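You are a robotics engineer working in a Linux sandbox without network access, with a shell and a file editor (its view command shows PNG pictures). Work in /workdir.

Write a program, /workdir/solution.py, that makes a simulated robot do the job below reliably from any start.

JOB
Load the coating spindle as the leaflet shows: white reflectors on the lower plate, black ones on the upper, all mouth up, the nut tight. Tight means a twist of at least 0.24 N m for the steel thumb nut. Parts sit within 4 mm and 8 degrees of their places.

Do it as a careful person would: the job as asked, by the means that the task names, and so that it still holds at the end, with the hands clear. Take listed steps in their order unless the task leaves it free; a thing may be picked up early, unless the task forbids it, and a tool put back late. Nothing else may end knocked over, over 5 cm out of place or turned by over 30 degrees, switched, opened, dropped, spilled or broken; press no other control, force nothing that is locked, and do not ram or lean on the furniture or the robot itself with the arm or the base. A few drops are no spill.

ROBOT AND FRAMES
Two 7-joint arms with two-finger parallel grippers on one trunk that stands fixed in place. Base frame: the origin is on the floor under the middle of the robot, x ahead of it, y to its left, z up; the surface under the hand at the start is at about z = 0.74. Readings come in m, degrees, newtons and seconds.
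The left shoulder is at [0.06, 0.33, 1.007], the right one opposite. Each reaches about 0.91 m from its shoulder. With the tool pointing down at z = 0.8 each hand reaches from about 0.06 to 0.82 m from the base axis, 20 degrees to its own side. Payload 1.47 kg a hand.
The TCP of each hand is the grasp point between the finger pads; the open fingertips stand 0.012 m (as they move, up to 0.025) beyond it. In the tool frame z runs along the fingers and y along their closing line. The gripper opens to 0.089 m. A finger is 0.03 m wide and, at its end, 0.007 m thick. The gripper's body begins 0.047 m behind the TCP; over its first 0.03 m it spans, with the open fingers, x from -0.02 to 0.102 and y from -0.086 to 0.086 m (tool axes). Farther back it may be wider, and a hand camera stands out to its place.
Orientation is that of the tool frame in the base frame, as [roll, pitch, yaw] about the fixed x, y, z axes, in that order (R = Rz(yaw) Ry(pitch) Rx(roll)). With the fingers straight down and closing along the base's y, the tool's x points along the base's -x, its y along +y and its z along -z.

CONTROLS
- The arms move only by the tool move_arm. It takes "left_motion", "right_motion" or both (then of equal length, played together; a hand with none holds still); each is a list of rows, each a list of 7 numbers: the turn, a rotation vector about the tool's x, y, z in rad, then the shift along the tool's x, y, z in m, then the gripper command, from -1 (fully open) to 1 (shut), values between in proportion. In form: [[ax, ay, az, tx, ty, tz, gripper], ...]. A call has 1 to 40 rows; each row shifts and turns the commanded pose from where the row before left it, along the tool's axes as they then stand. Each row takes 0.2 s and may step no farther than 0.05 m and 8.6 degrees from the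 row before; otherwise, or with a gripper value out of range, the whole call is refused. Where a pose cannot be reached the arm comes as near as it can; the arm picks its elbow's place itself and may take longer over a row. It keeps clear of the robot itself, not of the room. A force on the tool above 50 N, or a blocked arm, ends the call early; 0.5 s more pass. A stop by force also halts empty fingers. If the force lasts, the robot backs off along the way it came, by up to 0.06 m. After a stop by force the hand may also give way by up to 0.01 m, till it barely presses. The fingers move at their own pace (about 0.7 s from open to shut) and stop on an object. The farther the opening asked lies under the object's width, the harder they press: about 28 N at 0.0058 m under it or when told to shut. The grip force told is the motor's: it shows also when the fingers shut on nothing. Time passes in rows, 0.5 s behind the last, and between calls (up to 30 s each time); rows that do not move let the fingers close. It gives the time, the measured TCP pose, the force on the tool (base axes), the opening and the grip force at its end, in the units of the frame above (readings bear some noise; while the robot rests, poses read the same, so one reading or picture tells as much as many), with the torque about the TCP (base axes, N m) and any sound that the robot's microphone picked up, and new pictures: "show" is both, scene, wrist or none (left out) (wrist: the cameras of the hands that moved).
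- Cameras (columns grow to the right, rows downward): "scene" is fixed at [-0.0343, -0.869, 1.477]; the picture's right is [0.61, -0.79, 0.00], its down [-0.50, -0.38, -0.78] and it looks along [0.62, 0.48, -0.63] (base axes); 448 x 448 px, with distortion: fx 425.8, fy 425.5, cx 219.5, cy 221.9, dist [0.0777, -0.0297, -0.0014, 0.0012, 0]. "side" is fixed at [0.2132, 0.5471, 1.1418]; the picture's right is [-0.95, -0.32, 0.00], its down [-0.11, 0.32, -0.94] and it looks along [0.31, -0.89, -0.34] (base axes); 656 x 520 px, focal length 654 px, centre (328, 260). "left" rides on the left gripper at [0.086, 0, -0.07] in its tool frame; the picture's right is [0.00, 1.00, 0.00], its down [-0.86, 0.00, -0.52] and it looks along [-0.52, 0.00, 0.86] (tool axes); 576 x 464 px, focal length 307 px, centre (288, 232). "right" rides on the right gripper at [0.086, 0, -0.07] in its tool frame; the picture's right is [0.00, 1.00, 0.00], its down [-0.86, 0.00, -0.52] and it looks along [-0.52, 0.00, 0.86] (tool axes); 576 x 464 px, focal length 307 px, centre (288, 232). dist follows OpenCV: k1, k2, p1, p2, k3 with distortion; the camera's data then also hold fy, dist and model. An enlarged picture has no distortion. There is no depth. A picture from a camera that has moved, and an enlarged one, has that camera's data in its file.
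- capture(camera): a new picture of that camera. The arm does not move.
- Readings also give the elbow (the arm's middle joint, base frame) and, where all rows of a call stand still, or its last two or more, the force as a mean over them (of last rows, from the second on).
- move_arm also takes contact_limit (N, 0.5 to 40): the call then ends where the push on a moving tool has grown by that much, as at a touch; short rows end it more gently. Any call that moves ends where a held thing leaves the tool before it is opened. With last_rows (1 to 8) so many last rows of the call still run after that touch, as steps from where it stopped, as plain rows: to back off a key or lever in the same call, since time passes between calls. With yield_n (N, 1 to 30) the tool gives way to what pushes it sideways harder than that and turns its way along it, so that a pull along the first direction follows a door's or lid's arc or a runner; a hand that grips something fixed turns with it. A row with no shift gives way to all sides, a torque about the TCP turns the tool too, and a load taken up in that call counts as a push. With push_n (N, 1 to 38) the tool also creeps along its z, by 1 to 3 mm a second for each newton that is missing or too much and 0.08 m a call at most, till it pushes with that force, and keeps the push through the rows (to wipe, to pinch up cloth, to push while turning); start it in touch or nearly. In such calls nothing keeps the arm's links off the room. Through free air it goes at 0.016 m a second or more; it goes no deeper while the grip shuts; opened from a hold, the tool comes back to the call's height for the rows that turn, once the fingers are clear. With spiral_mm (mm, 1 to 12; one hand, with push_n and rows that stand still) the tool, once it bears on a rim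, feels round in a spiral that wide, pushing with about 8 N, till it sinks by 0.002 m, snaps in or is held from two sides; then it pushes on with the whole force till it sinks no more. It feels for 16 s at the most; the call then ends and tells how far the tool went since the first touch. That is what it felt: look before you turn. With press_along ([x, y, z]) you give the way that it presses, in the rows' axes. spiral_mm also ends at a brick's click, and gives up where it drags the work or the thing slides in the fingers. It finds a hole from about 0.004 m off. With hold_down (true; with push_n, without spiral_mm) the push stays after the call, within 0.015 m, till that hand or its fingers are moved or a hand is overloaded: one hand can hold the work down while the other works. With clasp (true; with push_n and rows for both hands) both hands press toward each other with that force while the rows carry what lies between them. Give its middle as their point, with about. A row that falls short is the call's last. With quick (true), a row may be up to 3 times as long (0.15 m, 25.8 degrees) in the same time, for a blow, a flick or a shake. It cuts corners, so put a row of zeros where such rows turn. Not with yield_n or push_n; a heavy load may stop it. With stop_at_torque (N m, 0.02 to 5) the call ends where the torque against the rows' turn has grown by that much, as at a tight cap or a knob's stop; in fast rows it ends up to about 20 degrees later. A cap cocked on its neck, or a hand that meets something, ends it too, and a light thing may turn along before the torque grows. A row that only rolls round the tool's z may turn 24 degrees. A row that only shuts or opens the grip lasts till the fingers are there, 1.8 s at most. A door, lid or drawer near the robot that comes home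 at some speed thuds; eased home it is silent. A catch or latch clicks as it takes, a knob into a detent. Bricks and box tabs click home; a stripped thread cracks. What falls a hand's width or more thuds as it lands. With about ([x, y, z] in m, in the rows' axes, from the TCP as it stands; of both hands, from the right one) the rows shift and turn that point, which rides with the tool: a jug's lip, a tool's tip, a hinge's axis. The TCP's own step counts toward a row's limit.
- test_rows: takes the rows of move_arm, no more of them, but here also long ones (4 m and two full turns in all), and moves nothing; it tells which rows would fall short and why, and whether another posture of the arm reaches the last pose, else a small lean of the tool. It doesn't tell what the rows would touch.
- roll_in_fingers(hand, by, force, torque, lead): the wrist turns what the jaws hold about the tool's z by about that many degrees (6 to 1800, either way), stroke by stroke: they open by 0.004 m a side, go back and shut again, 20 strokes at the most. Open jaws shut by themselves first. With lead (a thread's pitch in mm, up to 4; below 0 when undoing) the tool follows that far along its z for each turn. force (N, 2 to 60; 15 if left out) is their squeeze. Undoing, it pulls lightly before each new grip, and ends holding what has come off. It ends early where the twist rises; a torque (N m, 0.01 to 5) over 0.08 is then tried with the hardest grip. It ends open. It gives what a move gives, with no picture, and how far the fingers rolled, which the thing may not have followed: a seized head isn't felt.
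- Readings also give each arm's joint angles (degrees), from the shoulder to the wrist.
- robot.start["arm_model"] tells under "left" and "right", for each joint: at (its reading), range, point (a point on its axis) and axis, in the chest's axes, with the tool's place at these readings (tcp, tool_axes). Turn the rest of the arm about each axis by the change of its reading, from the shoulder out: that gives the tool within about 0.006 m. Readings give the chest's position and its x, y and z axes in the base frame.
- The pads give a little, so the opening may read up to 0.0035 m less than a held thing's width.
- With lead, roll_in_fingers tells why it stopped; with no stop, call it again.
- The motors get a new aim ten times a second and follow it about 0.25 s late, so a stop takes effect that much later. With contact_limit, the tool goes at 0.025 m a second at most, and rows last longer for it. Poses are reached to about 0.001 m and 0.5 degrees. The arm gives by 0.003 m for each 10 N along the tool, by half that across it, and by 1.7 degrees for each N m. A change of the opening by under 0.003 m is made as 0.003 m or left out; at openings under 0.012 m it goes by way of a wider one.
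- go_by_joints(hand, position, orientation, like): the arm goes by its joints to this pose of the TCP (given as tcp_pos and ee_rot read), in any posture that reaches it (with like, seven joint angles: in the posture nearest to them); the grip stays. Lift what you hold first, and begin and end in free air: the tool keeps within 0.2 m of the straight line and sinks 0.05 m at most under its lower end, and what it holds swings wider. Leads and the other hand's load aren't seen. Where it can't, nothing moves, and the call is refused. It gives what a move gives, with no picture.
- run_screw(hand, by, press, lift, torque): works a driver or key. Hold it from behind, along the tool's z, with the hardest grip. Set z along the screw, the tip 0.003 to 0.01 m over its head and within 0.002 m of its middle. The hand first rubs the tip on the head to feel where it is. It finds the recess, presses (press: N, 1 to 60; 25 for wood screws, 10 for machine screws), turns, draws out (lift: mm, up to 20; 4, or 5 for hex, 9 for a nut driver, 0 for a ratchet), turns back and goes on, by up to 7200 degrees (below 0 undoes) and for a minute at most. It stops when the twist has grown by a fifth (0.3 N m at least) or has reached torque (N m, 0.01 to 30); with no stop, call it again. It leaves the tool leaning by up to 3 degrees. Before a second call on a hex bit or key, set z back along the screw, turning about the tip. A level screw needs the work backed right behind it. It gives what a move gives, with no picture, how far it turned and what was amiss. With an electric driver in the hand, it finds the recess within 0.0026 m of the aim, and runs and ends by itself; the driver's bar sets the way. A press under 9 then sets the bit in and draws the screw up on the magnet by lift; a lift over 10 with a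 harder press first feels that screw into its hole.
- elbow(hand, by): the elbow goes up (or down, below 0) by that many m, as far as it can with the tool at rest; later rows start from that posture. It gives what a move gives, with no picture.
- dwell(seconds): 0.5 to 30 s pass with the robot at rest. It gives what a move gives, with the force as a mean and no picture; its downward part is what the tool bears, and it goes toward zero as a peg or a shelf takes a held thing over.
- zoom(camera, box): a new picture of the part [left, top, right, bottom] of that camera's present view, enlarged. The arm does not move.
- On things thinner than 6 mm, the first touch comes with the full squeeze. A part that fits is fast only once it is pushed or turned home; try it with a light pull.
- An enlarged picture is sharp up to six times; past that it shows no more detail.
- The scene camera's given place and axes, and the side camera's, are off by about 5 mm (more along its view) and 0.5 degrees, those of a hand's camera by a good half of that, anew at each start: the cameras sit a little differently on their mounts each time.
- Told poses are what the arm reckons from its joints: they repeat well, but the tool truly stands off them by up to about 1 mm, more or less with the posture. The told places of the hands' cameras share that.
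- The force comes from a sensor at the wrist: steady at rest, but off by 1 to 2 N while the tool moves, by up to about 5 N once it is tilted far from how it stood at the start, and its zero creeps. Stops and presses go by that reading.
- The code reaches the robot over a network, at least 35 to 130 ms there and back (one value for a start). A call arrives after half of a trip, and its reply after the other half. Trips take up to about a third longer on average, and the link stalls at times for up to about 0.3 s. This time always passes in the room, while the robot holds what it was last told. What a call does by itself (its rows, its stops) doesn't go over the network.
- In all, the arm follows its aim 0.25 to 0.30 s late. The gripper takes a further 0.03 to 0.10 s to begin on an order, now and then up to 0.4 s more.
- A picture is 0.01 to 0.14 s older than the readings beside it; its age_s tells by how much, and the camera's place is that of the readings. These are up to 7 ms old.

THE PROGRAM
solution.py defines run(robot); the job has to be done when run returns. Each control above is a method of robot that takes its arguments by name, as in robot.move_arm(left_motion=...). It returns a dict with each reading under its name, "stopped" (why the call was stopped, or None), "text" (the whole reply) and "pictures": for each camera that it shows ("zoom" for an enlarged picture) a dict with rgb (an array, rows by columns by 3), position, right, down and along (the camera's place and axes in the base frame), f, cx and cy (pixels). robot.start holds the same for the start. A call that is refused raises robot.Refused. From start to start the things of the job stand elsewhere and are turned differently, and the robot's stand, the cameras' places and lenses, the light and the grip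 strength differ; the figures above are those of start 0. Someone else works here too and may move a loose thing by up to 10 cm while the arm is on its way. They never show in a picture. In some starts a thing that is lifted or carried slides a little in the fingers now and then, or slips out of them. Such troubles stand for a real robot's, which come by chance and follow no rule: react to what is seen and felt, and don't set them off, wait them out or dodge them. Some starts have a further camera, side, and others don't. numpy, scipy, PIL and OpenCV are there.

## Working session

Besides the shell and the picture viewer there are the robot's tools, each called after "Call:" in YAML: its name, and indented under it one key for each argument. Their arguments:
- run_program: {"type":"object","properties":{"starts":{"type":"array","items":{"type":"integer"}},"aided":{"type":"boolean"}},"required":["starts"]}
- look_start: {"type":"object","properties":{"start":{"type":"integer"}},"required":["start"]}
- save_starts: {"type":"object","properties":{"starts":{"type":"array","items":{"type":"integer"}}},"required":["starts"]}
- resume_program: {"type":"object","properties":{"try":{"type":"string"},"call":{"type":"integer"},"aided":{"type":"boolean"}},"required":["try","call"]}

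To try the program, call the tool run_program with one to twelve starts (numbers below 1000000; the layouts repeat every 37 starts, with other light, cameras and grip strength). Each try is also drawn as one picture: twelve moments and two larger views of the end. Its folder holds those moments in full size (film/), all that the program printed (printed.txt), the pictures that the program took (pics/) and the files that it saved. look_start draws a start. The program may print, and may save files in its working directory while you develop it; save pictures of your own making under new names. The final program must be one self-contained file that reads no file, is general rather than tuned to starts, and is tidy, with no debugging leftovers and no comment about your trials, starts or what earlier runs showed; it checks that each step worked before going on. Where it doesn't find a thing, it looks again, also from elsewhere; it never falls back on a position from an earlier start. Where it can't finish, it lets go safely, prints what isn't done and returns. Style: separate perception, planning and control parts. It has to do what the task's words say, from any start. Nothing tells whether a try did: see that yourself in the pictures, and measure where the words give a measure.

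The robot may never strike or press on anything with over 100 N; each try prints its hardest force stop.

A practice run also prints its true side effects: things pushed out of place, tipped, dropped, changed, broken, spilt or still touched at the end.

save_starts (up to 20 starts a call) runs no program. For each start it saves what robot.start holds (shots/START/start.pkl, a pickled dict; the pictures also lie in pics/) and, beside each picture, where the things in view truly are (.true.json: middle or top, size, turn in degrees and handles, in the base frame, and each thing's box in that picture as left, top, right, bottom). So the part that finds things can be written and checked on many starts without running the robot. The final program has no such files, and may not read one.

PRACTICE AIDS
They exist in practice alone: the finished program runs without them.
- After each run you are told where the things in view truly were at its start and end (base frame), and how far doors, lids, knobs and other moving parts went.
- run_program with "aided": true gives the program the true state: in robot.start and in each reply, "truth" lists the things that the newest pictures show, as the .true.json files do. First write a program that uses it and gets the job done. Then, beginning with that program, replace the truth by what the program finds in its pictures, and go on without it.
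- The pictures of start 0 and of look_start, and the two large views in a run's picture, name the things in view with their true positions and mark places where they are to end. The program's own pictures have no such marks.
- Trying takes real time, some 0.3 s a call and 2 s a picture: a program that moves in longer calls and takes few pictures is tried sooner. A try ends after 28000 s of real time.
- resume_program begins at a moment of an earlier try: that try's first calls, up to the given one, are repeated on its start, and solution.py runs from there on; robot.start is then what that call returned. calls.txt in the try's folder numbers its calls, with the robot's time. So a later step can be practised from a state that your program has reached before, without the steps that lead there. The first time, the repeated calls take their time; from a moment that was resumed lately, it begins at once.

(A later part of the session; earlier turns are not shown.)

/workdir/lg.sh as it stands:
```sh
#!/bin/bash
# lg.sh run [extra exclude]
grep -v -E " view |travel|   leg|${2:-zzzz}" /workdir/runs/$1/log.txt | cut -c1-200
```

```bash
cd /workdir && ./lg.sh 020_start21 "mount|shaft|settle|TRUTH" | tail -n +16 | cut -c1-170
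```

```text
  38.8 #19    GONE white reflector [ 458.09 -332.37  740.  ] 0.39
  38.8 #19    NEW black reflector [ 403.06 -468.68  740.  ] 0.49 []
  38.8 #19    NEW thumb nut [ 476.94 -344.82  740.  ] 0.40 []
  43.2 #22    GONE thumb nut [ 477.49 -344.93  740.  ] 0.40
  43.2 #22    NEW white reflector [ 457.48 -331.47  740.  ] 0.43 []
  46.8 #26 PICK tier plate [ 724.42 -203.68  740.  ] tilt 35.00 45.00 -42.02 loads True
  54.3 #30    seen [ 0.23  0.07 -0.   -0.    0.    0.28] 0.61
  58.0 #32    descend False [ 0.57 -0.38  0.04] [0.4, -0.1, -0.3] 0.00 39.50
  58.9 #33    grasp tier plate w 26.00 21.90 [0.2, 0.2, -0.2]
  58.9 #33    stand None
  65.6 #38    held [-0.15  0.13  1.6   0.09  0.59  0.07] world [ 0.51 -0.63 -1.39 -0.32 -0.51 -0.01] 0.53 295
  73.9 #41    descend True [ 0.21 -0.36 -1.16] [-1.2, 0.8, -1.0] 22.70 26.00
  76.1 #44    seated [ 0.2  -0.43 -0.  ] -0.37 0.57 283
  76.1 #44 PICK brass spacer [ 517.12 -398.64  740.  ] tilt 35.00 -60.00 30.00 loads True
  82.1 #50    seen [ 0.22  0.05 -0.    0.    0.   -5.36] 0.57
  85.9 #52    descend False [ 0.12  0.01 -0.61] [0.1, 0.1, -0.1] 0.00 39.50
  87.4 #53    grasp brass spacer w 23.20 16.70 [0.1, 0.1, -0.2]
  87.4 #53    stand [-17.32 -10.    15.  ]
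  88.6 #54       REFUSED [  1.   7.  -1. 140. -67.  33. 118.] [-10.   4.   1. 127.  43.  23. -64.] [ 619.83 -402.66  943.61] [180.   -35.    18.29]
  88.6 #54       REFUSED [  1.   7.  -1. 140. -67.  33. 118.] [ -6.   3.   1. 134.  39.  11. -49.] [ 603.9  -401.12  925.91] [180.   -35.     6.59]
  88.6 #54       REFUSED [  1.   7.  -1. 140. -67.  33. 118.] [ -6.   2.   0. 141.  13.   2. -14.] [ 587.98 -399.54  908.21] [180.   -35.    -5.12]
  95.0 #58    held [-0.71 -0.16  0.19 -0.07 -0.06 -0.05] world [-0.48 -0.1  -0.56 -0.1   0.01 -0.  ] 0.76 86
  95.0 #59    mark [-0.29  0.1  -0.    0.   -0.   -0.02] 0.69 48
 102.1 #62    descend False [ 0.23 -0.26 -0.86] [0.3, 0.0, 0.0] 16.50 23.20
 104.2 #65    seated [-0.    0.13 -0.  ] -0.52 0.48 98
 104.2 #65 PICK white reflector [ 457.45 -331.84  740.  ] tilt 0.00 0.00 75.00 loads True
 111.5 #72    seen [-0.4  -0.12  0.   -0.   -0.    0.84] 0.61
 114.9 #74    descend False [ 0.05 -0.24 -0.57] [0.0, 0.1, -0.2] 0.10 65.50
 116.4 #75    grasp white reflector w 51.50 16.50 [0.0, 0.1, -0.3]
 116.4 #75    stand [-2.59 -9.66 30.  ]
 122.2 #80    held [-1.26  0.61  1.12 -0.07 -0.2  -0.  ] world [ 0.26 -1.38 -1.12 -0.21 -0.02 -0.  ] 0.69 162
 122.2 #81    mark [-0.51 -0.17 -0.    0.    0.    0.02] 0.74 62
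 126.1 #85    descend False [-0.3  -0.73 -1.53] [0.4, -0.3, 0.8] 16.40 51.50
 128.6 #88    seated [-1.05  0.67 -0.  ] -0.42 0.59 223
 128.6 #88 PICK white reflector [ 593.56 -136.36  740.  ] tilt 0.00 15.00 -15.00 loads True
 131.4 #90    seen [-0.49  1.07  0.    0.   -0.    2.51] 0.62
 134.7 #92    descend False [-0.37  0.09 -0.27] [0.3, 0.0, 0.0] 0.00 66.10
 136.2 #93    grasp white reflector w 51.50 17.20 [0.2, 0.1, 0.0]
 136.2 #93    stand [-9.66  2.59 30.  ]
 141.1 #98    held [-1.54  0.12  1.41 -0.07 -0.22 -0.  ] world [-1.51  0.27 -1.41 -0.01  0.23 -0.  ] 0.62 164
 141.1 #99    mark [-0.03  1.07 -0.   -0.   -0.    0.11] 0.79 62
 144.3 #102    descend False [ 0.29  0.15 -2.02] [-0.3, 0.6, 0.6] 16.30 51.20
 146.4 #105    seated [0.3  1.05 0.  ] 1.56 0.48 223
 146.4 #105 PICK white reflector [ 436.44 -183.1   740.  ] tilt 0.00 15.00 -15.00 loads True
 150.7 #109    seen [ 4.78  5.98  0.   -0.    0.    3.87] 0.09
 150.7 #109    NEW white reflector [ 493.51 -161.31  740.  ] 0.51 []
 150.7 #109 TROUBLE the white reflector isn't where it was
 150.7 #109 PICK white reflector [ 493.51 -161.31  740.  ] tilt 0.00 15.00 -15.00 loads True
 152.5 #111    seen [ 6.45  4.68  0.   -0.    0.    1.62] 0.12
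 152.5 #111    NEW white reflector [ 519.12 -151.57  740.  ] 0.58 []
 152.5 #111 TROUBLE the white reflector isn't where it was
 152.5 #111 PICK white reflector [ 519.12 -151.57  740.  ] tilt 0.00 15.00 -15.00 loads True
 154.2 #113    seen [-0.38 -0.43  0.    0.    0.   -1.67] 0.61
 157.6 #115    descend False [-0.04 -0.49 -0.37] [0.1, 0.4, -0.2] 0.10 65.50
 159.1 #116    grasp white reflector w 50.10 16.40 [0.2, 0.4, -0.1]
 159.1 #116    stand [-19.32   5.18  15.  ]
 164.0 #120    held [-1.29  0.53  1.25  0.14 -0.11  0.  ] world [-1.39 -0.18 -1.25  0.17  0.07 -0.  ] 0.67 152
 164.0 #121    mark [-0.62 -0.65 -0.   -0.   -0.    0.1 ] 0.72 62
 167.2 #124    descend True [0.05 0.26 3.24] [0.2, 0.5, -0.7] 16.20 50.10
 168.2 #125    descend False [ 0.15  0.06 -1.16] [-0.1, 0.6, -0.2] 16.90 50.10
 170.3 #128    seated [ 0.41 -1.07 -0.  ] 2.75 0.50 223
 170.3 #128 PICK white reflector [797.22 -47.98 740.  ] tilt 25.00 15.00 30.00 loads True
 173.1 #131    seen [ 0.38  0.54  0.    0.   -0.    3.08] 0.58
 176.5 #133    descend False [-0.19  0.08 -0.63] [0.4, 0.6, -0.1] 0.10 66.40
 178.2 #134    grasp white reflector w 50.10 16.60 [0.3, 0.5, 0.0]
 178.2 #134    stand [-34.64 -20.    15.  ]
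 186.0 #140    held [-1.96  0.18  1.26 -0.13 -0.21 -0.06] world [-0.97 -0.77 -1.98 -0.23  0.11 -0.  ] 0.65 163
 186.0 #141    mark [ 0.76  0.1  -0.   -0.    0.   -0.15] 0.83 49
 189.3 #144    descend False [ 0.41 -0.29 -1.76] [0.1, 0.2, -0.3] 16.80 50.10
 191.4 #147    seated [ 1.56  0.26 -0.  ] 0.90 0.60 215
 191.4 #147 PICK tier plate [ 728.81 -583.84  740.  ] tilt 15.00 0.00 -17.24 loads True
 194.5 #150    seen [-0.23 -0.1   0.    0.    0.    0.73] 0.61
 197.8 #152    descend False [-0.34  0.14 -0.48] [0.4, 0.4, 0.0] 0.10 40.30
 199.0 #153    grasp tier plate w 26.00 22.10 [0.6, 0.3, 0.1]
 199.0 #153    stand [-85.71  27.46  15.  ]
 203.7 #158    held [-0.49  0.21  0.77 -0.14 -0.31  0.45] world [-0.32 -0.12 -0.87  0.07  0.3  -0.47] 0.56 231
 203.7 #159    mark [-0.74  0.36 -0.    0.    0.   -0.15] 0.60 48
 210.5 #162    descend False [-0.16  0.01 -0.75] [2.5, -0.5, -0.3] 21.50 26.00
 212.6 #165    seated [-0.34  0.58  0.  ] 0.13 0.52 284
 212.6 #165 PICK brass spacer [ 478.1  -593.58  740.  ] tilt 0.00 -30.00 0.00 loads True
 217.7 #170    seen [-0.32 -0.2   0.   -0.   -0.   -0.7 ] 0.73
 221.9 #172    descend False [-0.78  0.28 -0.41] [0.2, 0.8, -0.1] 0.10 37.20
 223.5 #173    grasp brass spacer w 23.50 16.70 [0.4, 0.8, 0.0]
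 223.5 #173    stand [-10.   0.  15.]
 227.8 #178    held [-0.44  0.3   0.56  0.13  0.08 -0.  ] world [-0.44 -0.29 -0.56  0.13 -0.08  0.  ] 0.70 80
 227.8 #179    mark [ 0.14  0.02 -0.   -0.   -0.   -0.31] 0.75 48
 232.6 #182    descend False [-0.1   0.33 -0.46] [0.2, 0.8, 1.2] 16.80 23.50
 234.8 #185    seated [ 0.28  0.46 -0.  ] -3.06 0.56 104
 234.8 #185 PICK black reflector [ 551.61 -523.83  740.  ] tilt 0.00 -15.00 0.00 loads True
 238.7 #189    seen [-0.32 -0.2  -0.   -0.    0.    2.12] 0.39
 242.1 #191    descend False [-0.19 -0.26 -0.07] [0.5, 0.8, -0.3] 0.10 66.10
 243.6 #192    grasp black reflector w 50.70 16.90 [0.6, 0.8, -0.1]
 243.6 #192    stand [-10.  -0.  30.]
 248.2 #197    held [-1.98  0.46  1.79  0.11 -0.23  0.  ] world [-1.98 -0.46 -1.79  0.11  0.23 -0.  ] 0.63 160
 248.2 #198    mark [ 0.   -1.22 -0.   -0.   -0.    0.09] 0.76 62
 251.3 #201    descend False [-0.4  -0.01 -1.6 ] [-0.1, 0.5, 0.4] 16.60 50.70
 253.4 #204    seated [ 0.91 -2.57  0.  ] -0.96 0.40 223
 253.4 #204 PICK black reflector [ 402.32 -467.59  740.  ] tilt 0.00 -15.00 -30.00 loads True
 257.1 #207    seen [ 0.63 -0.04 -0.    0.   -0.    3.7 ] 0.40
 260.3 #209    descend False [-0.05  0.43 -0.07] [0.4, 0.8, -0.1] 0.00 66.10
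 262.0 #210    grasp black reflector w 50.70 16.10 [0.3, 0.7, 0.0]
 262.0 #210    stand [-8.66  5.   30.  ]
 266.6 #214    held [-1.66 -0.16  1.8   0.08 -0.18  0.  ] world [-1.35  0.97 -1.81  0.16  0.12  0.  ] 0.60 159
 266.6 #215    mark [-1.44 -1.02 -0.   -0.   -0.   -0.04] 0.81 62
 269.7 #218    descend False [ 0.02 -0.04 -2.1 ] [-0.4, 1.6, 0.4] 16.50 50.70
 271.8 #221    seated [-1.   -1.22 -0.  ] 2.77 0.48 223
 271.8 #221 PICK black reflector [ 578.82 -659.65  740.  ] tilt 0.00 -30.00 0.00 loads True
 274.1 #223    seen [-0.31  1.09 -0.   -0.   -0.   -5.05] 0.43
 278.2 #225    descend False [-0.21  0.36  0.03] [0.5, 0.9, -0.2] 0.10 66.10
 279.7 #226    grasp black reflector w 51.20 16.30 [0.4, 0.9, -0.1]
 279.7 #226    stand [-20.   0.  15.]
 285.3 #231    held [-1.77 -0.06  1.35  0.05 -0.33  0.  ] world [-1.77  0.06 -1.35  0.05  0.33 -0.  ] 0.66 162
 285.3 #232    mark [ 1.77 -0.37 -0.   -0.   -0.    0.71] 0.72 61
 288.4 #235    descend False [-0.38 -0.32 -1.16] [0.1, 1.2, 0.9] 16.00 51.20
 290.5 #238    seated [ 0.8  -1.17  0.  ] 0.01 0.43 223
 290.5 #238 PICK black reflector [ 622.95 -757.96  740.  ] tilt 15.00 -30.00 30.00 loads True
 294.7 #242    seen [-0.38  0.77 -0.    0.   -0.   -4.89] 0.44
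 298.8 #244    descend False [ 0.08  0.1  -0.2 ] [0.3, 0.8, 0.1] 0.00 66.40
 300.5 #245    grasp black reflector w 50.10 16.20 [0.4, 0.9, 0.1]
 300.5 #245    stand [-25.98 -15.    15.  ]
 305.1 #249    held [-1.66  0.4   1.49 -0.12 -0.25 -0.03] world [-0.85 -0.96 -1.86 -0.23  0.15 -0.  ] 0.68 167
 305.1 #250    mark [ 0.48  0.12 -0.   -0.   -0.   -0.93] 0.73 60
 312.3 #257    descend True [ 0.06 -0.89  2.64] [0.4, 0.7, -0.1] 16.80 50.10
 313.0 #258    descend False [-0.54 -0.29 -1.56] [0.5, 0.4, 0.1] 16.20 50.10
 315.2 #261    seated [ 1.62  0.45 -0.  ] -1.28 0.45 220
 315.2 #261 PICK shield disc [636.98  14.07 740.  ] tilt 0.00 30.00 0.00 loads True
 320.0 #265    seen [ 0.26 -0.04  0.    0.    0.    0.79] 0.57
 324.2 #267    descend False [-0.23  0.07 -0.55] [0.4, 0.7, -0.2] 0.00 40.30
 325.2 #268    grasp shield disc w 26.00 19.60 [0.4, 0.7, 0.0]
 325.2 #268    stand [-50.   0.  15.]
 331.1 #273    held [ 0.09  0.28  0.76 -0.33 -0.32 -0.  ] world [ 0.09 -0.28 -0.75 -0.33  0.32  0.  ] 0.67 123
 331.1 #274    mark [-0.13 -0.02 -0.    0.   -0.   -0.02] 0.53 48
 335.5 #277    descend False [ 0.49 -0.4  -0.76] [-0.1, 0.4, 1.6] 19.40 26.00
 337.8 #280    seated [ 0.55 -0.18  0.  ] -2.05 0.65 152
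 337.8 #280 PICK lot ring [ 537.37 -221.14  740.  ] tilt 0.00 15.00 0.00 loads True
 341.4 #284    seen [ 0.16  0.26 -0.   -0.   -0.   -2.07] 0.70
 344.8 #286    descend False [0.36 0.18 0.5 ] [0.2, 0.7, 0.1] 0.10 47.90
 345.8 #287    grasp lot ring w 33.90 18.90 [0.3, 0.8, 0.1]
 345.8 #287    stand [-20.   0.  15.]
 351.6 #293    held [ 0.46 -0.18  0.06  0.03 -0.03 -0.  ] world [ 0.46  0.18 -0.06  0.03  0.03 -0.  ] 0.70 103
 351.6 #294    mark [ 0.17  0.41 -0.    0.   -0.   -1.84] 0.73 48
 357.4 #299    descend False [ 0.36 -0.37 -0.46] [1.5, 0.4, 1.8] 19.70 33.90
 359.5 #302    seated [-0.83 -0.1  -0.  ] -6.42 0.62 123
 359.5 #302 PICK thumb nut [ 854.89 -140.25  740.  ] tilt 44.00 -30.00 15.00 loads False
 362.9 #305    seen [-0.11 -0.18  0.   -0.   -0.   -0.04] 0.62
 366.5 #307    descend False [-0.2 -0.4  0.3] [0.6, 0.6, 0.0] 0.10 44.80
 368.0 #308    grasp thumb nut w 31.90 21.80 [0.6, 0.7, 0.1]
 371.1 #310       REFUSED [ 15.  38.  -6.  99. -84.   7.  96.] [ 14.  29.  -0. 127.   2. -20.  -1.] [ 666.71 -190.02  831.59] [180.   -44.1   12.36]
 375.7 #313    held [-0.37  0.39  0.18  0.02 -0.16  0.02] world [-0.04 -0.41 -0.38 -0.02  0.16 -0.  ] 0.37 59
 375.7 #315    held [ -0.77   0.38  -2.16  -0.03 -10.77  -0.03] world [-1.89 -0.91  1.02 -2.86 10.38  0.  ] 0.38 70
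 379.3 #317    descend False [ 1.74  0.38 -1.25] [0.8, 0.7, 4.5] 21.90 31.60
 380.7 #318 PICK thumb nut [ 663.91 -190.43  740.  ] tilt 0.00 15.00 0.00 loads True
 386.2 #323    seen [  1.98   0.39  -0.     0.    -0.   -47.  ] 0.70
 389.6 #325    descend False [ 0.21 -0.26 -0.27] [0.7, 0.7, 0.2] 0.10 45.90
 390.8 #326    grasp thumb nut w 31.90 21.40 [0.5, 0.6, 0.2]
 390.8 #326    stand [-10.   0.  15.]
 394.8 #331    held [-0.24  0.48  0.75  0.05  0.02  0.  ] world [-0.24 -0.48 -0.75  0.05 -0.02 -0.  ] 0.59 78
 394.8 #332    mark [ 0.17  0.12 -0.   -0.   -0.   -0.02] 0.64 48
 397.6 #335    descend True [-0.05  0.05  0.95] [0.6, 0.6, -0.2] 22.10 31.60
 439.2 #336    TEXT ['fingers rolled: 720.0', 'strokes: 5']
 439.2 #337    nut [0.04 0.   5.44] 0.56
 504.9 #343    TEXT ['fingers rolled: 910.0', 'strokes: 6']
 504.9 #344    nut [0.03 0.09 2.19] 0.53
 573.4 #346    TEXT ['fingers rolled: 736.0', 'strokes: 7', 'stopped: the twist at the wrist rose to the torque asked for']
 573.4 #347    nut [-0.07  0.08 -0.4 ] 0.57
 576.5 #350    grasp thumb nut w 30.80 17.10 [-0.4, 0.8, 1.2]
 577.3 #351    twist [-0.17  0.1   0.29]
 578.1 #352    twist [-0.05  0.08  0.29]
 578.9 #353    twist [-0.09  0.11  0.32]
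```

```bash
cd /workdir && ls && wc -l src/*.py && cat build.sh
```

```text
X0.pkl
X1.pkl
__pycache__
body.py
build.sh
devlib.py
dv.py
geo.py
geo2.py
geo3.py
kin.py
lay.py
lg.sh
m.png
m1.png
meas.py
mont.py
nr.pkl
ov.py
p1.txt
p2.txt
pics
runs
shots
solution.py
src
src_v1
start0
sub.py
t_nr.py
t_plan.py
t_spot.py
t_survey.py
x_exp.py
   42 src/a2_shapes.py
  198 src/a3_parts.py
   89 src/a_geometry.py
  283 src/b2_spot.py
  107 src/b_view.py
   53 src/c_kin.py
  296 src/d_plan.py
  216 src/e_arm.py
  321 src/f_job.py
   33 src/z_debug.py
 1638 total
#!/bin/bash
cd /workdir
F="src/a_geometry.py src/a2_shapes.py src/a3_parts.py src/b_view.py src/b2_spot.py src/c_kin.py src/d_plan.py src/e_arm.py src/f_job.py"
if [ "$1" = final ]; then cat $F | grep -v '#DBG' > solution.py; else cat $F src/z_debug.py $1 > solution.py; fi
python3 -m py_compile solution.py && wc -l solution.py
```

```bash
cd /workdir && cat src/a_geometry.py src/a2_shapes.py src/a3_parts.py
```

```text
"""Load the coating spindle in the order of its leaflet.

The file has four parts: geometry (frames and the shapes of the parts), perception, planning, and
control (the arm's moves and the job itself). Lengths are in metres and angles in degrees, except
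that the shapes are written in millimetres and joint vectors are in radians.
"""
from contextlib import suppress
from copy import copy
from dataclasses import dataclass, field, replace
from functools import lru_cache

import cv2
import numpy as np
from scipy.optimize import least_squares
from scipy.spatial.transform import Rotation

# ======================================================================================== geometry

MM = 1e-3
UP = np.array([0.0, 0.0, 1.0])


def turn(axis, degrees):
    return Rotation.from_euler(axis, degrees, degrees=True).as_matrix()


def wrap(degrees, period=360.0):
    return (degrees + period / 2) % period - period / 2


def bearing(vector):
    return float(np.degrees(np.arctan2(vector[1], vector[0])))


def toward(degrees):
    angle = np.radians(degrees)
    return np.stack([np.cos(angle), np.sin(angle), 0 * angle], -1)


@dataclass(frozen=True)
class Frame:
    """A place p and an orientation R."""
    p: np.ndarray
    R: np.ndarray = field(default_factory=lambda: np.eye(3))

    def __matmul__(self, other):
        return Frame(self.apply(other.p), self.R @ other.R)

    def apply(self, points):
        return np.asarray(points) @ self.R.T + self.p

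    def local(self, points):
        return (np.asarray(points) - self.p) @ self.R

    def inverse(self):
        return Frame(-self.R.T @ self.p, self.R.T)

    def shifted(self, by):
        return Frame(self.p + by, self.R)

    def nudged(self, step):
        """Shifted by step[:3] and turned about its own origin by the rotation vector step[3:]."""
        return Frame(self.p + step[:3], Rotation.from_rotvec(step[3:6]).as_matrix() @ self.R)

    @property
    def lean(self):
        return float(np.degrees(np.arccos(np.clip(self.R[2, 2], -1, 1))))

    @property
    def yaw(self):
        return bearing(self.R[:, 0])


ORIGIN = Frame(np.zeros(3))


def angle_between(a, b):
    return float(np.degrees(np.arccos(np.clip((np.trace(a.R @ b.R.T) - 1) / 2, -1, 1))))


def tool_axes(heading, tilt):
    """The tool with its camera toward heading, and its fingers tilted that way from straight down."""
    angles = np.stack(np.broadcast_arrays(180.0, -np.asarray(tilt), heading), -1)
    return Rotation.from_euler("xyz", angles, degrees=True).as_matrix()


def heading_and_tilt(R):
    return bearing(R[:, 1]) + 90, float(np.degrees(np.arctan2(R[2, 0], -R[2, 2])))


def circle(radius, z, centre=(0.0, 0.0)):
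    """Points and tangents of a level circle."""
    angle = np.linspace(0, 2 * np.pi, int(np.clip(radius * 3, 24, 96)), endpoint=False)
    out = np.c_[np.cos(angle), np.sin(angle), 0 * angle]
    return np.array([*centre, z]) + radius * out, np.cross(UP, out)


def segment(a, b, count=8):
    """Points and tangents of a straight edge, without its ends."""
    a, b = np.array(a, float), np.array(b, float)
    return a + np.linspace(0.12, 0.88, count)[:, None] * (b - a), np.tile((b - a) / np.linalg.norm(b - a), (count, 1))


def square(side, z):
    corners = [(x * side / 2, y * side / 2, z) for x, y in ((1, 1), (-1, 1), (-1, -1), (1, -1))]
    return [segment(corners[i - 1], corners[i]) for i in range(4)]


class Shape:
    """A turned part: its half section (radius, height) and the edges that show in pictures."""
    GRID = 10

    def __init__(self, section, edges):
        section = np.array(section, float)
        self.radius, self.height = section.max(0) * MM
        self.points = np.vstack([points for points, _ in edges]) * MM
        self.tangents = np.vstack([tangents for _, tangents in edges])
        self.edge_index = np.concatenate([[i] * len(points) for i, (points, _) in enumerate(edges)])
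        cells = np.round(section * self.GRID).astype(np.int32)
        solid = cv2.fillPoly(np.zeros(cells.max(0)[::-1] + 3, np.uint8), [cells], 1)
        self.solid = cv2.erode(solid, np.ones((3, 3), np.uint8)).astype(bool)

    def hides(self, points, eye):
        """Which of the points the part hides from the eye, all in the part's own frame."""
        rays = (eye - points) / np.linalg.norm(eye - points, axis=1, keepdims=True)
        steps = np.r_[np.geomspace(0.5, 4, 8), np.arange(5.5, 160, 1.5)]
        along = (points[:, None] / MM + steps[:, None] * rays[:, None]) * self.GRID
        r = np.minimum(np.hypot(along[..., 0], along[..., 1]).round().astype(int), self.solid.shape[1] - 1)
        z = np.clip(along[..., 2].round().astype(int), -1, self.solid.shape[0] - 1)
        return self.solid[z, r].any(1)


PEGS = np.array([(40, 40, 13), (40, -40, 13), (-40, 40, 13), (-40, -40, 13)]) * MM
PEG_EDGES = [circle(r, z, peg[:2] / MM) for peg in PEGS for r, z in ((7, 22), (8.5, 20.5))]
SPINDLE_SECTION = [(0, 0), (62, 0), (62, 14), (60, 16), (5, 16), (5, 105.5), (4, 112), (4, 149.6), (3, 151), (0, 151)]
TIP = Shape(SPINDLE_SECTION, [circle(3, 151), circle(4, 149.6)])
SHAFT = Shape(SPINDLE_SECTION, [circle(3, 151), circle(4, 149.6), *square(10.1, 105.5)])
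PEG = Shape([(0, 0), (8.5, 0), (8.5, 7.5), (7, 9), (0, 9)], [circle(7, 9), circle(8.5, 7.5), circle(8.5, 0.1)])
REFLECTOR = Shape([(9.2, 0), (12, 0), (12, 6), (26.4, 25), (26.4, 32.7), (26, 33), (23.9, 33), (23, 26), (9.2, 6.4)],
                  [circle(26.4, 32.7), circle(23.9, 33), circle(26.4, 25), circle(9.2, 6.4), circle(9.2, 0.1),
                   circle(12, 0.1)])


@dataclass(frozen=True, eq=False)
class Kind:
    """A kind of part; its frame has the origin in the middle of its foot and z up. In millimetres."""
    name: str
    count: int
    shape: Shape
    outline: tuple  # radius and height of the circle by which it is spotted
    columns: tuple  # (x, y, radius, top) of upright cylinders that enclose it
    grip: tuple = ()  # width, lowest height for the fingertips, how far above that they may cross the axis

    @property
    def width(self):
        return self.grip[0] * MM

    @property
    def opening(self):
        """The opening at which the fingers stand just clear of it."""
        return self.width + 14 * MM


SPINDLE = Kind("spindle", 1, Shape(SPINDLE_SECTION, [circle(62, 14), circle(60, 16), circle(62, 0)]),
               (61.5, 14.5), ((0, 0, 62, 16), (0, 0, 7.2, 108), (0, 0, 4, 151)))
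PLATE = Kind("tier plate", 2,
             Shape([(0, 0), (13, 0), (13, 10), (74, 10), (74, 13), (13, 13), (13, 27), (0, 27)],
                   [circle(74, 13), circle(13, 27), *square(10.9, 27), *PEG_EDGES]),
             (74, 13), ((0, 0, 74, 13), (0, 0, 13, 27), *((*peg[:2] / MM, 8.5, 22) for peg in PEGS)),
             (26, 14.7, 3))
SPACER = Kind("brass spacer", 2,
              Shape([(7.7, 0), (12, 0), (12, 21.4), (11.4, 22), (8.7, 22), (7.7, 21)],
                    [circle(12, 21.4), circle(8.7, 22), circle(7.7, 21), circle(12, 0.5)]),
              (12, 21.4), ((0, 0, 12, 22),), (24, 4, 4))
WHITE = Kind("white reflector", 4, REFLECTOR, (26.3, 32.8), ((0, 0, 26.5, 33),), (52, 12, 12))
BLACK = Kind("black reflector", 4, REFLECTOR, (26.3, 32.8), ((0, 0, 26.5, 33),), (52, 12, 12))
SHIELD = Kind("shield disc", 1,
              Shape([(4.4, 0), (45, 0), (45, 1.6), (44.6, 2), (13, 2), (13, 13.4), (12.4, 14), (4.4, 14)],
                    [circle(45, 1.6), circle(12.7, 13.7), circle(4.4, 14)]),
              (45, 1.6), ((0, 0, 45, 2), (0, 0, 13, 14)), (26, 3.4, 2.5))
RING = Kind("lot ring", 1,
            Shape([(4.5, 0), (17, 0), (17, 9.5), (16.5, 10), (5.5, 10), (4.5, 9)],
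                  [circle(17, 9.5), circle(5.5, 10), circle(4.5, 9), circle(17, 0.5)]),
            (17, 9.5), ((0, 0, 17, 10),), (34, 1.5, 2))
NUT = Kind("thumb nut", 1,
           Shape([(4.15, 0), (10, 0), (10, 4), (15.5, 4), (15.5, 14), (4.15, 14)],
                 [circle(15.4, 13.8), circle(4.15, 14), circle(15.5, 4)]),
           (15.4, 13.8), ((0, 0, 16, 14),), (31.5, 3.5, 2.5))
KINDS = (SPINDLE, PLATE, SPACER, WHITE, BLACK, SHIELD, RING, NUT)

# The leaflet's steps: each part, the height of its foot on the spindle in millimetres, and its peg if it has one.
STEPS = [(PLATE, 16, None), (SPACER, 43, None), *((WHITE, 29, peg) for peg in range(4)),
         (PLATE, 65, None), (SPACER, 92, None), *((BLACK, 78, peg) for peg in range(4)),
         (SHIELD, 114, None), (RING, 128, None), (NUT, 138, None)]
THREAD_START = 8.5 * MM  # how high over its seat the nut stands when it meets the thread


@dataclass(eq=False)
class Part:
    kind: Kind
    pose: Frame
    score: float = 1.0
    sightings: list = field(default_factory=list)
    tried: list = field(default_factory=list)  # the headings from which the hand has come for it

    def distance(self, point):
        return float(np.linalg.norm((self.pose.p - point)[:2]))

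    def overlaps(self, other):
        return self.distance(other.pose.p) < self.kind.shape.radius + other.kind.shape.radius - 8 * MM

    def columns(self):
        """(x, y, radius, top) in the base frame."""
        local = np.array(self.kind.columns, float) * MM
        tops = self.pose.apply(local[:, [0, 1, 3]])
        return np.c_[tops[:, :2], local[:, 2], tops[:, 2]]

    def hides(self, points, eye):
        return self.kind.shape.hides(self.pose.local(points), self.pose.local(eye))


FULL_OPENING = 0.0887


def fingertip(opening):
    """How far the fingertips stand beyond the TCP; they swing on links."""
    return (np.sqrt(55 ** 2 - (opening / MM / 2 - 8.9) ** 2) - 30) * MM


def hand_boxes(opening):
    """Boxes (lowest corner, highest corner) that enclose the hand, in the tool frame; fingers first."""
    half, tip = opening / MM / 2, fingertip(opening) / MM
    knuckle_y, knuckle_z = 56 + 0.7 * half, -38 - 0.66 * half
    finger = [((-15.5, half, tip - 46), (15.5, half + 7, tip)),
              ((-9, half, tip - 50), (9, half + 14, tip - 10)),
              ((-15, min(half, 13), tip - 72), (15, half + 22, tip - 39)),
              ((-9, half, knuckle_z - 22), (9, knuckle_y, knuckle_z + 12))]
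    fingers = finger + [((a[0], -b[1], a[2]), (b[0], -a[1], b[2])) for a, b in finger]
    body = [((-24, -50, -62), (24, 50, -47)), ((-29, -52, -90), (29, 52, -62)), ((-38, -50, -200), (38, 50, -90))]
    fittings = [((-57, -18, -122), (-29, 18, -80)), ((71, -17, -97), (103, 17, -59)), ((38, -7, -135), (80, 7, -96))]
    return np.array(fingers + body + fittings) * MM


@dataclass
class Hand:
    """The hand at one moment, with what it holds."""
    pose: Frame
    opening: float
    held: Part = None

    def hides(self, points, eye):
        boxes = hand_boxes(self.opening)[:8]
        start, rays = self.pose.local(eye), self.pose.local(points) - self.pose.local(eye)
        rays = np.where(np.abs(rays) < 1e-9, 1e-9, rays)[:, None]
        low, high = (boxes[:, 0] - 1.5 * MM - start) / rays, (boxes[:, 1] + 1.5 * MM - start) / rays
        enter, leave = np.minimum(low, high).max(2), np.maximum(low, high).min(2)
        hidden = ((enter < leave) & (enter < 1) & (leave > 0)).any(1)
        return hidden | self.held.hides(points, eye) if self.held else hidden



LEAFLET_WIDTH, LEAFLET_DEPTH, LEAFLET_HEIGHT, LEAFLET_SLOPE = 0.436, 0.2, 0.27, np.tan(np.radians(59))


class Scene:
    """What stands on the table. All of it counts as solid from its top down to the table."""

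    def __init__(self, table):
        self.table = table
        self.unseen = SHAFT.height  # how high things may stand that aren't known yet
        self.leaflet = None
        self.spindle = None
        self.loaded = []
        self.loose = []
        self.blocked = []  # places of the table where a part couldn't be put down

    def changed(self, without=(), loaded=()):
        other = copy(self)
        other.loose = [part for part in self.loose if part not in without]
        other.loaded = [part for part in self.loaded if part not in without] + list(loaded)
        return other

    def next_seat(self):
        """The kind of part that the leaflet asks for next, and the pose in which it is to sit."""
        kind, height, peg = STEPS[len(self.loaded)]
        if peg is None:
            return kind, self.spindle.pose.shifted(height * MM * UP)
        plate = [part for part in self.loaded if part.kind is PLATE][-1]
        return kind, Frame(plate.pose.apply(PEGS[peg]))

    def missing(self):
        """The kinds of which fewer parts are known than the leaflet asks for."""
        return [kind for kind in KINDS[1:] if sum(part.kind is kind for part in self.loose + self.loaded) < kind.count]

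    def fixtures(self):
        return [self.spindle] + self.loaded if self.spindle else []

    def ground(self, points, margin, parts=None):
        """The height of what stands under each point or within the margin beside it."""
        x, y = points[..., 0].astype(np.float32), points[..., 1].astype(np.float32)
        height = np.zeros_like(x)
        if self.leaflet:
            u, v = np.moveaxis(self.leaflet.local(points)[..., :2], -1, 0)
            over = (u > -margin) & (u < LEAFLET_DEPTH + margin) & (np.abs(v) < LEAFLET_WIDTH / 2 + margin)
            height[over] = self.table + np.minimum((u[over] + margin / 2) * LEAFLET_SLOPE, LEAFLET_HEIGHT)
        low, high = np.array([x.min(), y.min()]) - margin, np.array([x.max(), y.max()]) + margin
        for part in self.fixtures() + self.loose if parts is None else parts:
            if part.distance(np.r_[np.clip(part.pose.p[:2], low, high), 0]) < part.kind.shape.radius:
                for cx, cy, radius, top in part.columns().astype(np.float32):
                    over = (x - cx) ** 2 + (y - cy) ** 2 < (radius + margin) ** 2
                    height[over] = np.maximum(height[over], top)
        return height

    def lift(self, points, margin):
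        """By how much each set of points has to rise to clear all things by the margin (below 0: it does)."""
        return (self.ground(points, margin) + margin - points[..., 2]).max(-1)

    def lift_over_all(self, points, margin):
        """The same, also counting things that may stand anywhere unseen."""
        return np.maximum(self.lift(points, margin), self.table + self.unseen + margin - points[..., 2].min(-1))

    def is_free(self, place):
        """Whether neither the spindle nor the leaflet stands there."""
        return self.ground(place[None], 0.0, self.fixtures()[:1])[0] == 0

    def hides(self, points, eye):
        """Which points the spindle, its load or the leaflet hide from the eye."""
        rays = points[:, None] + np.linspace(0.03, 0.9, 40)[:, None] * (eye - points)[:, None]
        return (self.ground(rays, 0.0, self.fixtures()) > rays[..., 2]).any(1)
```

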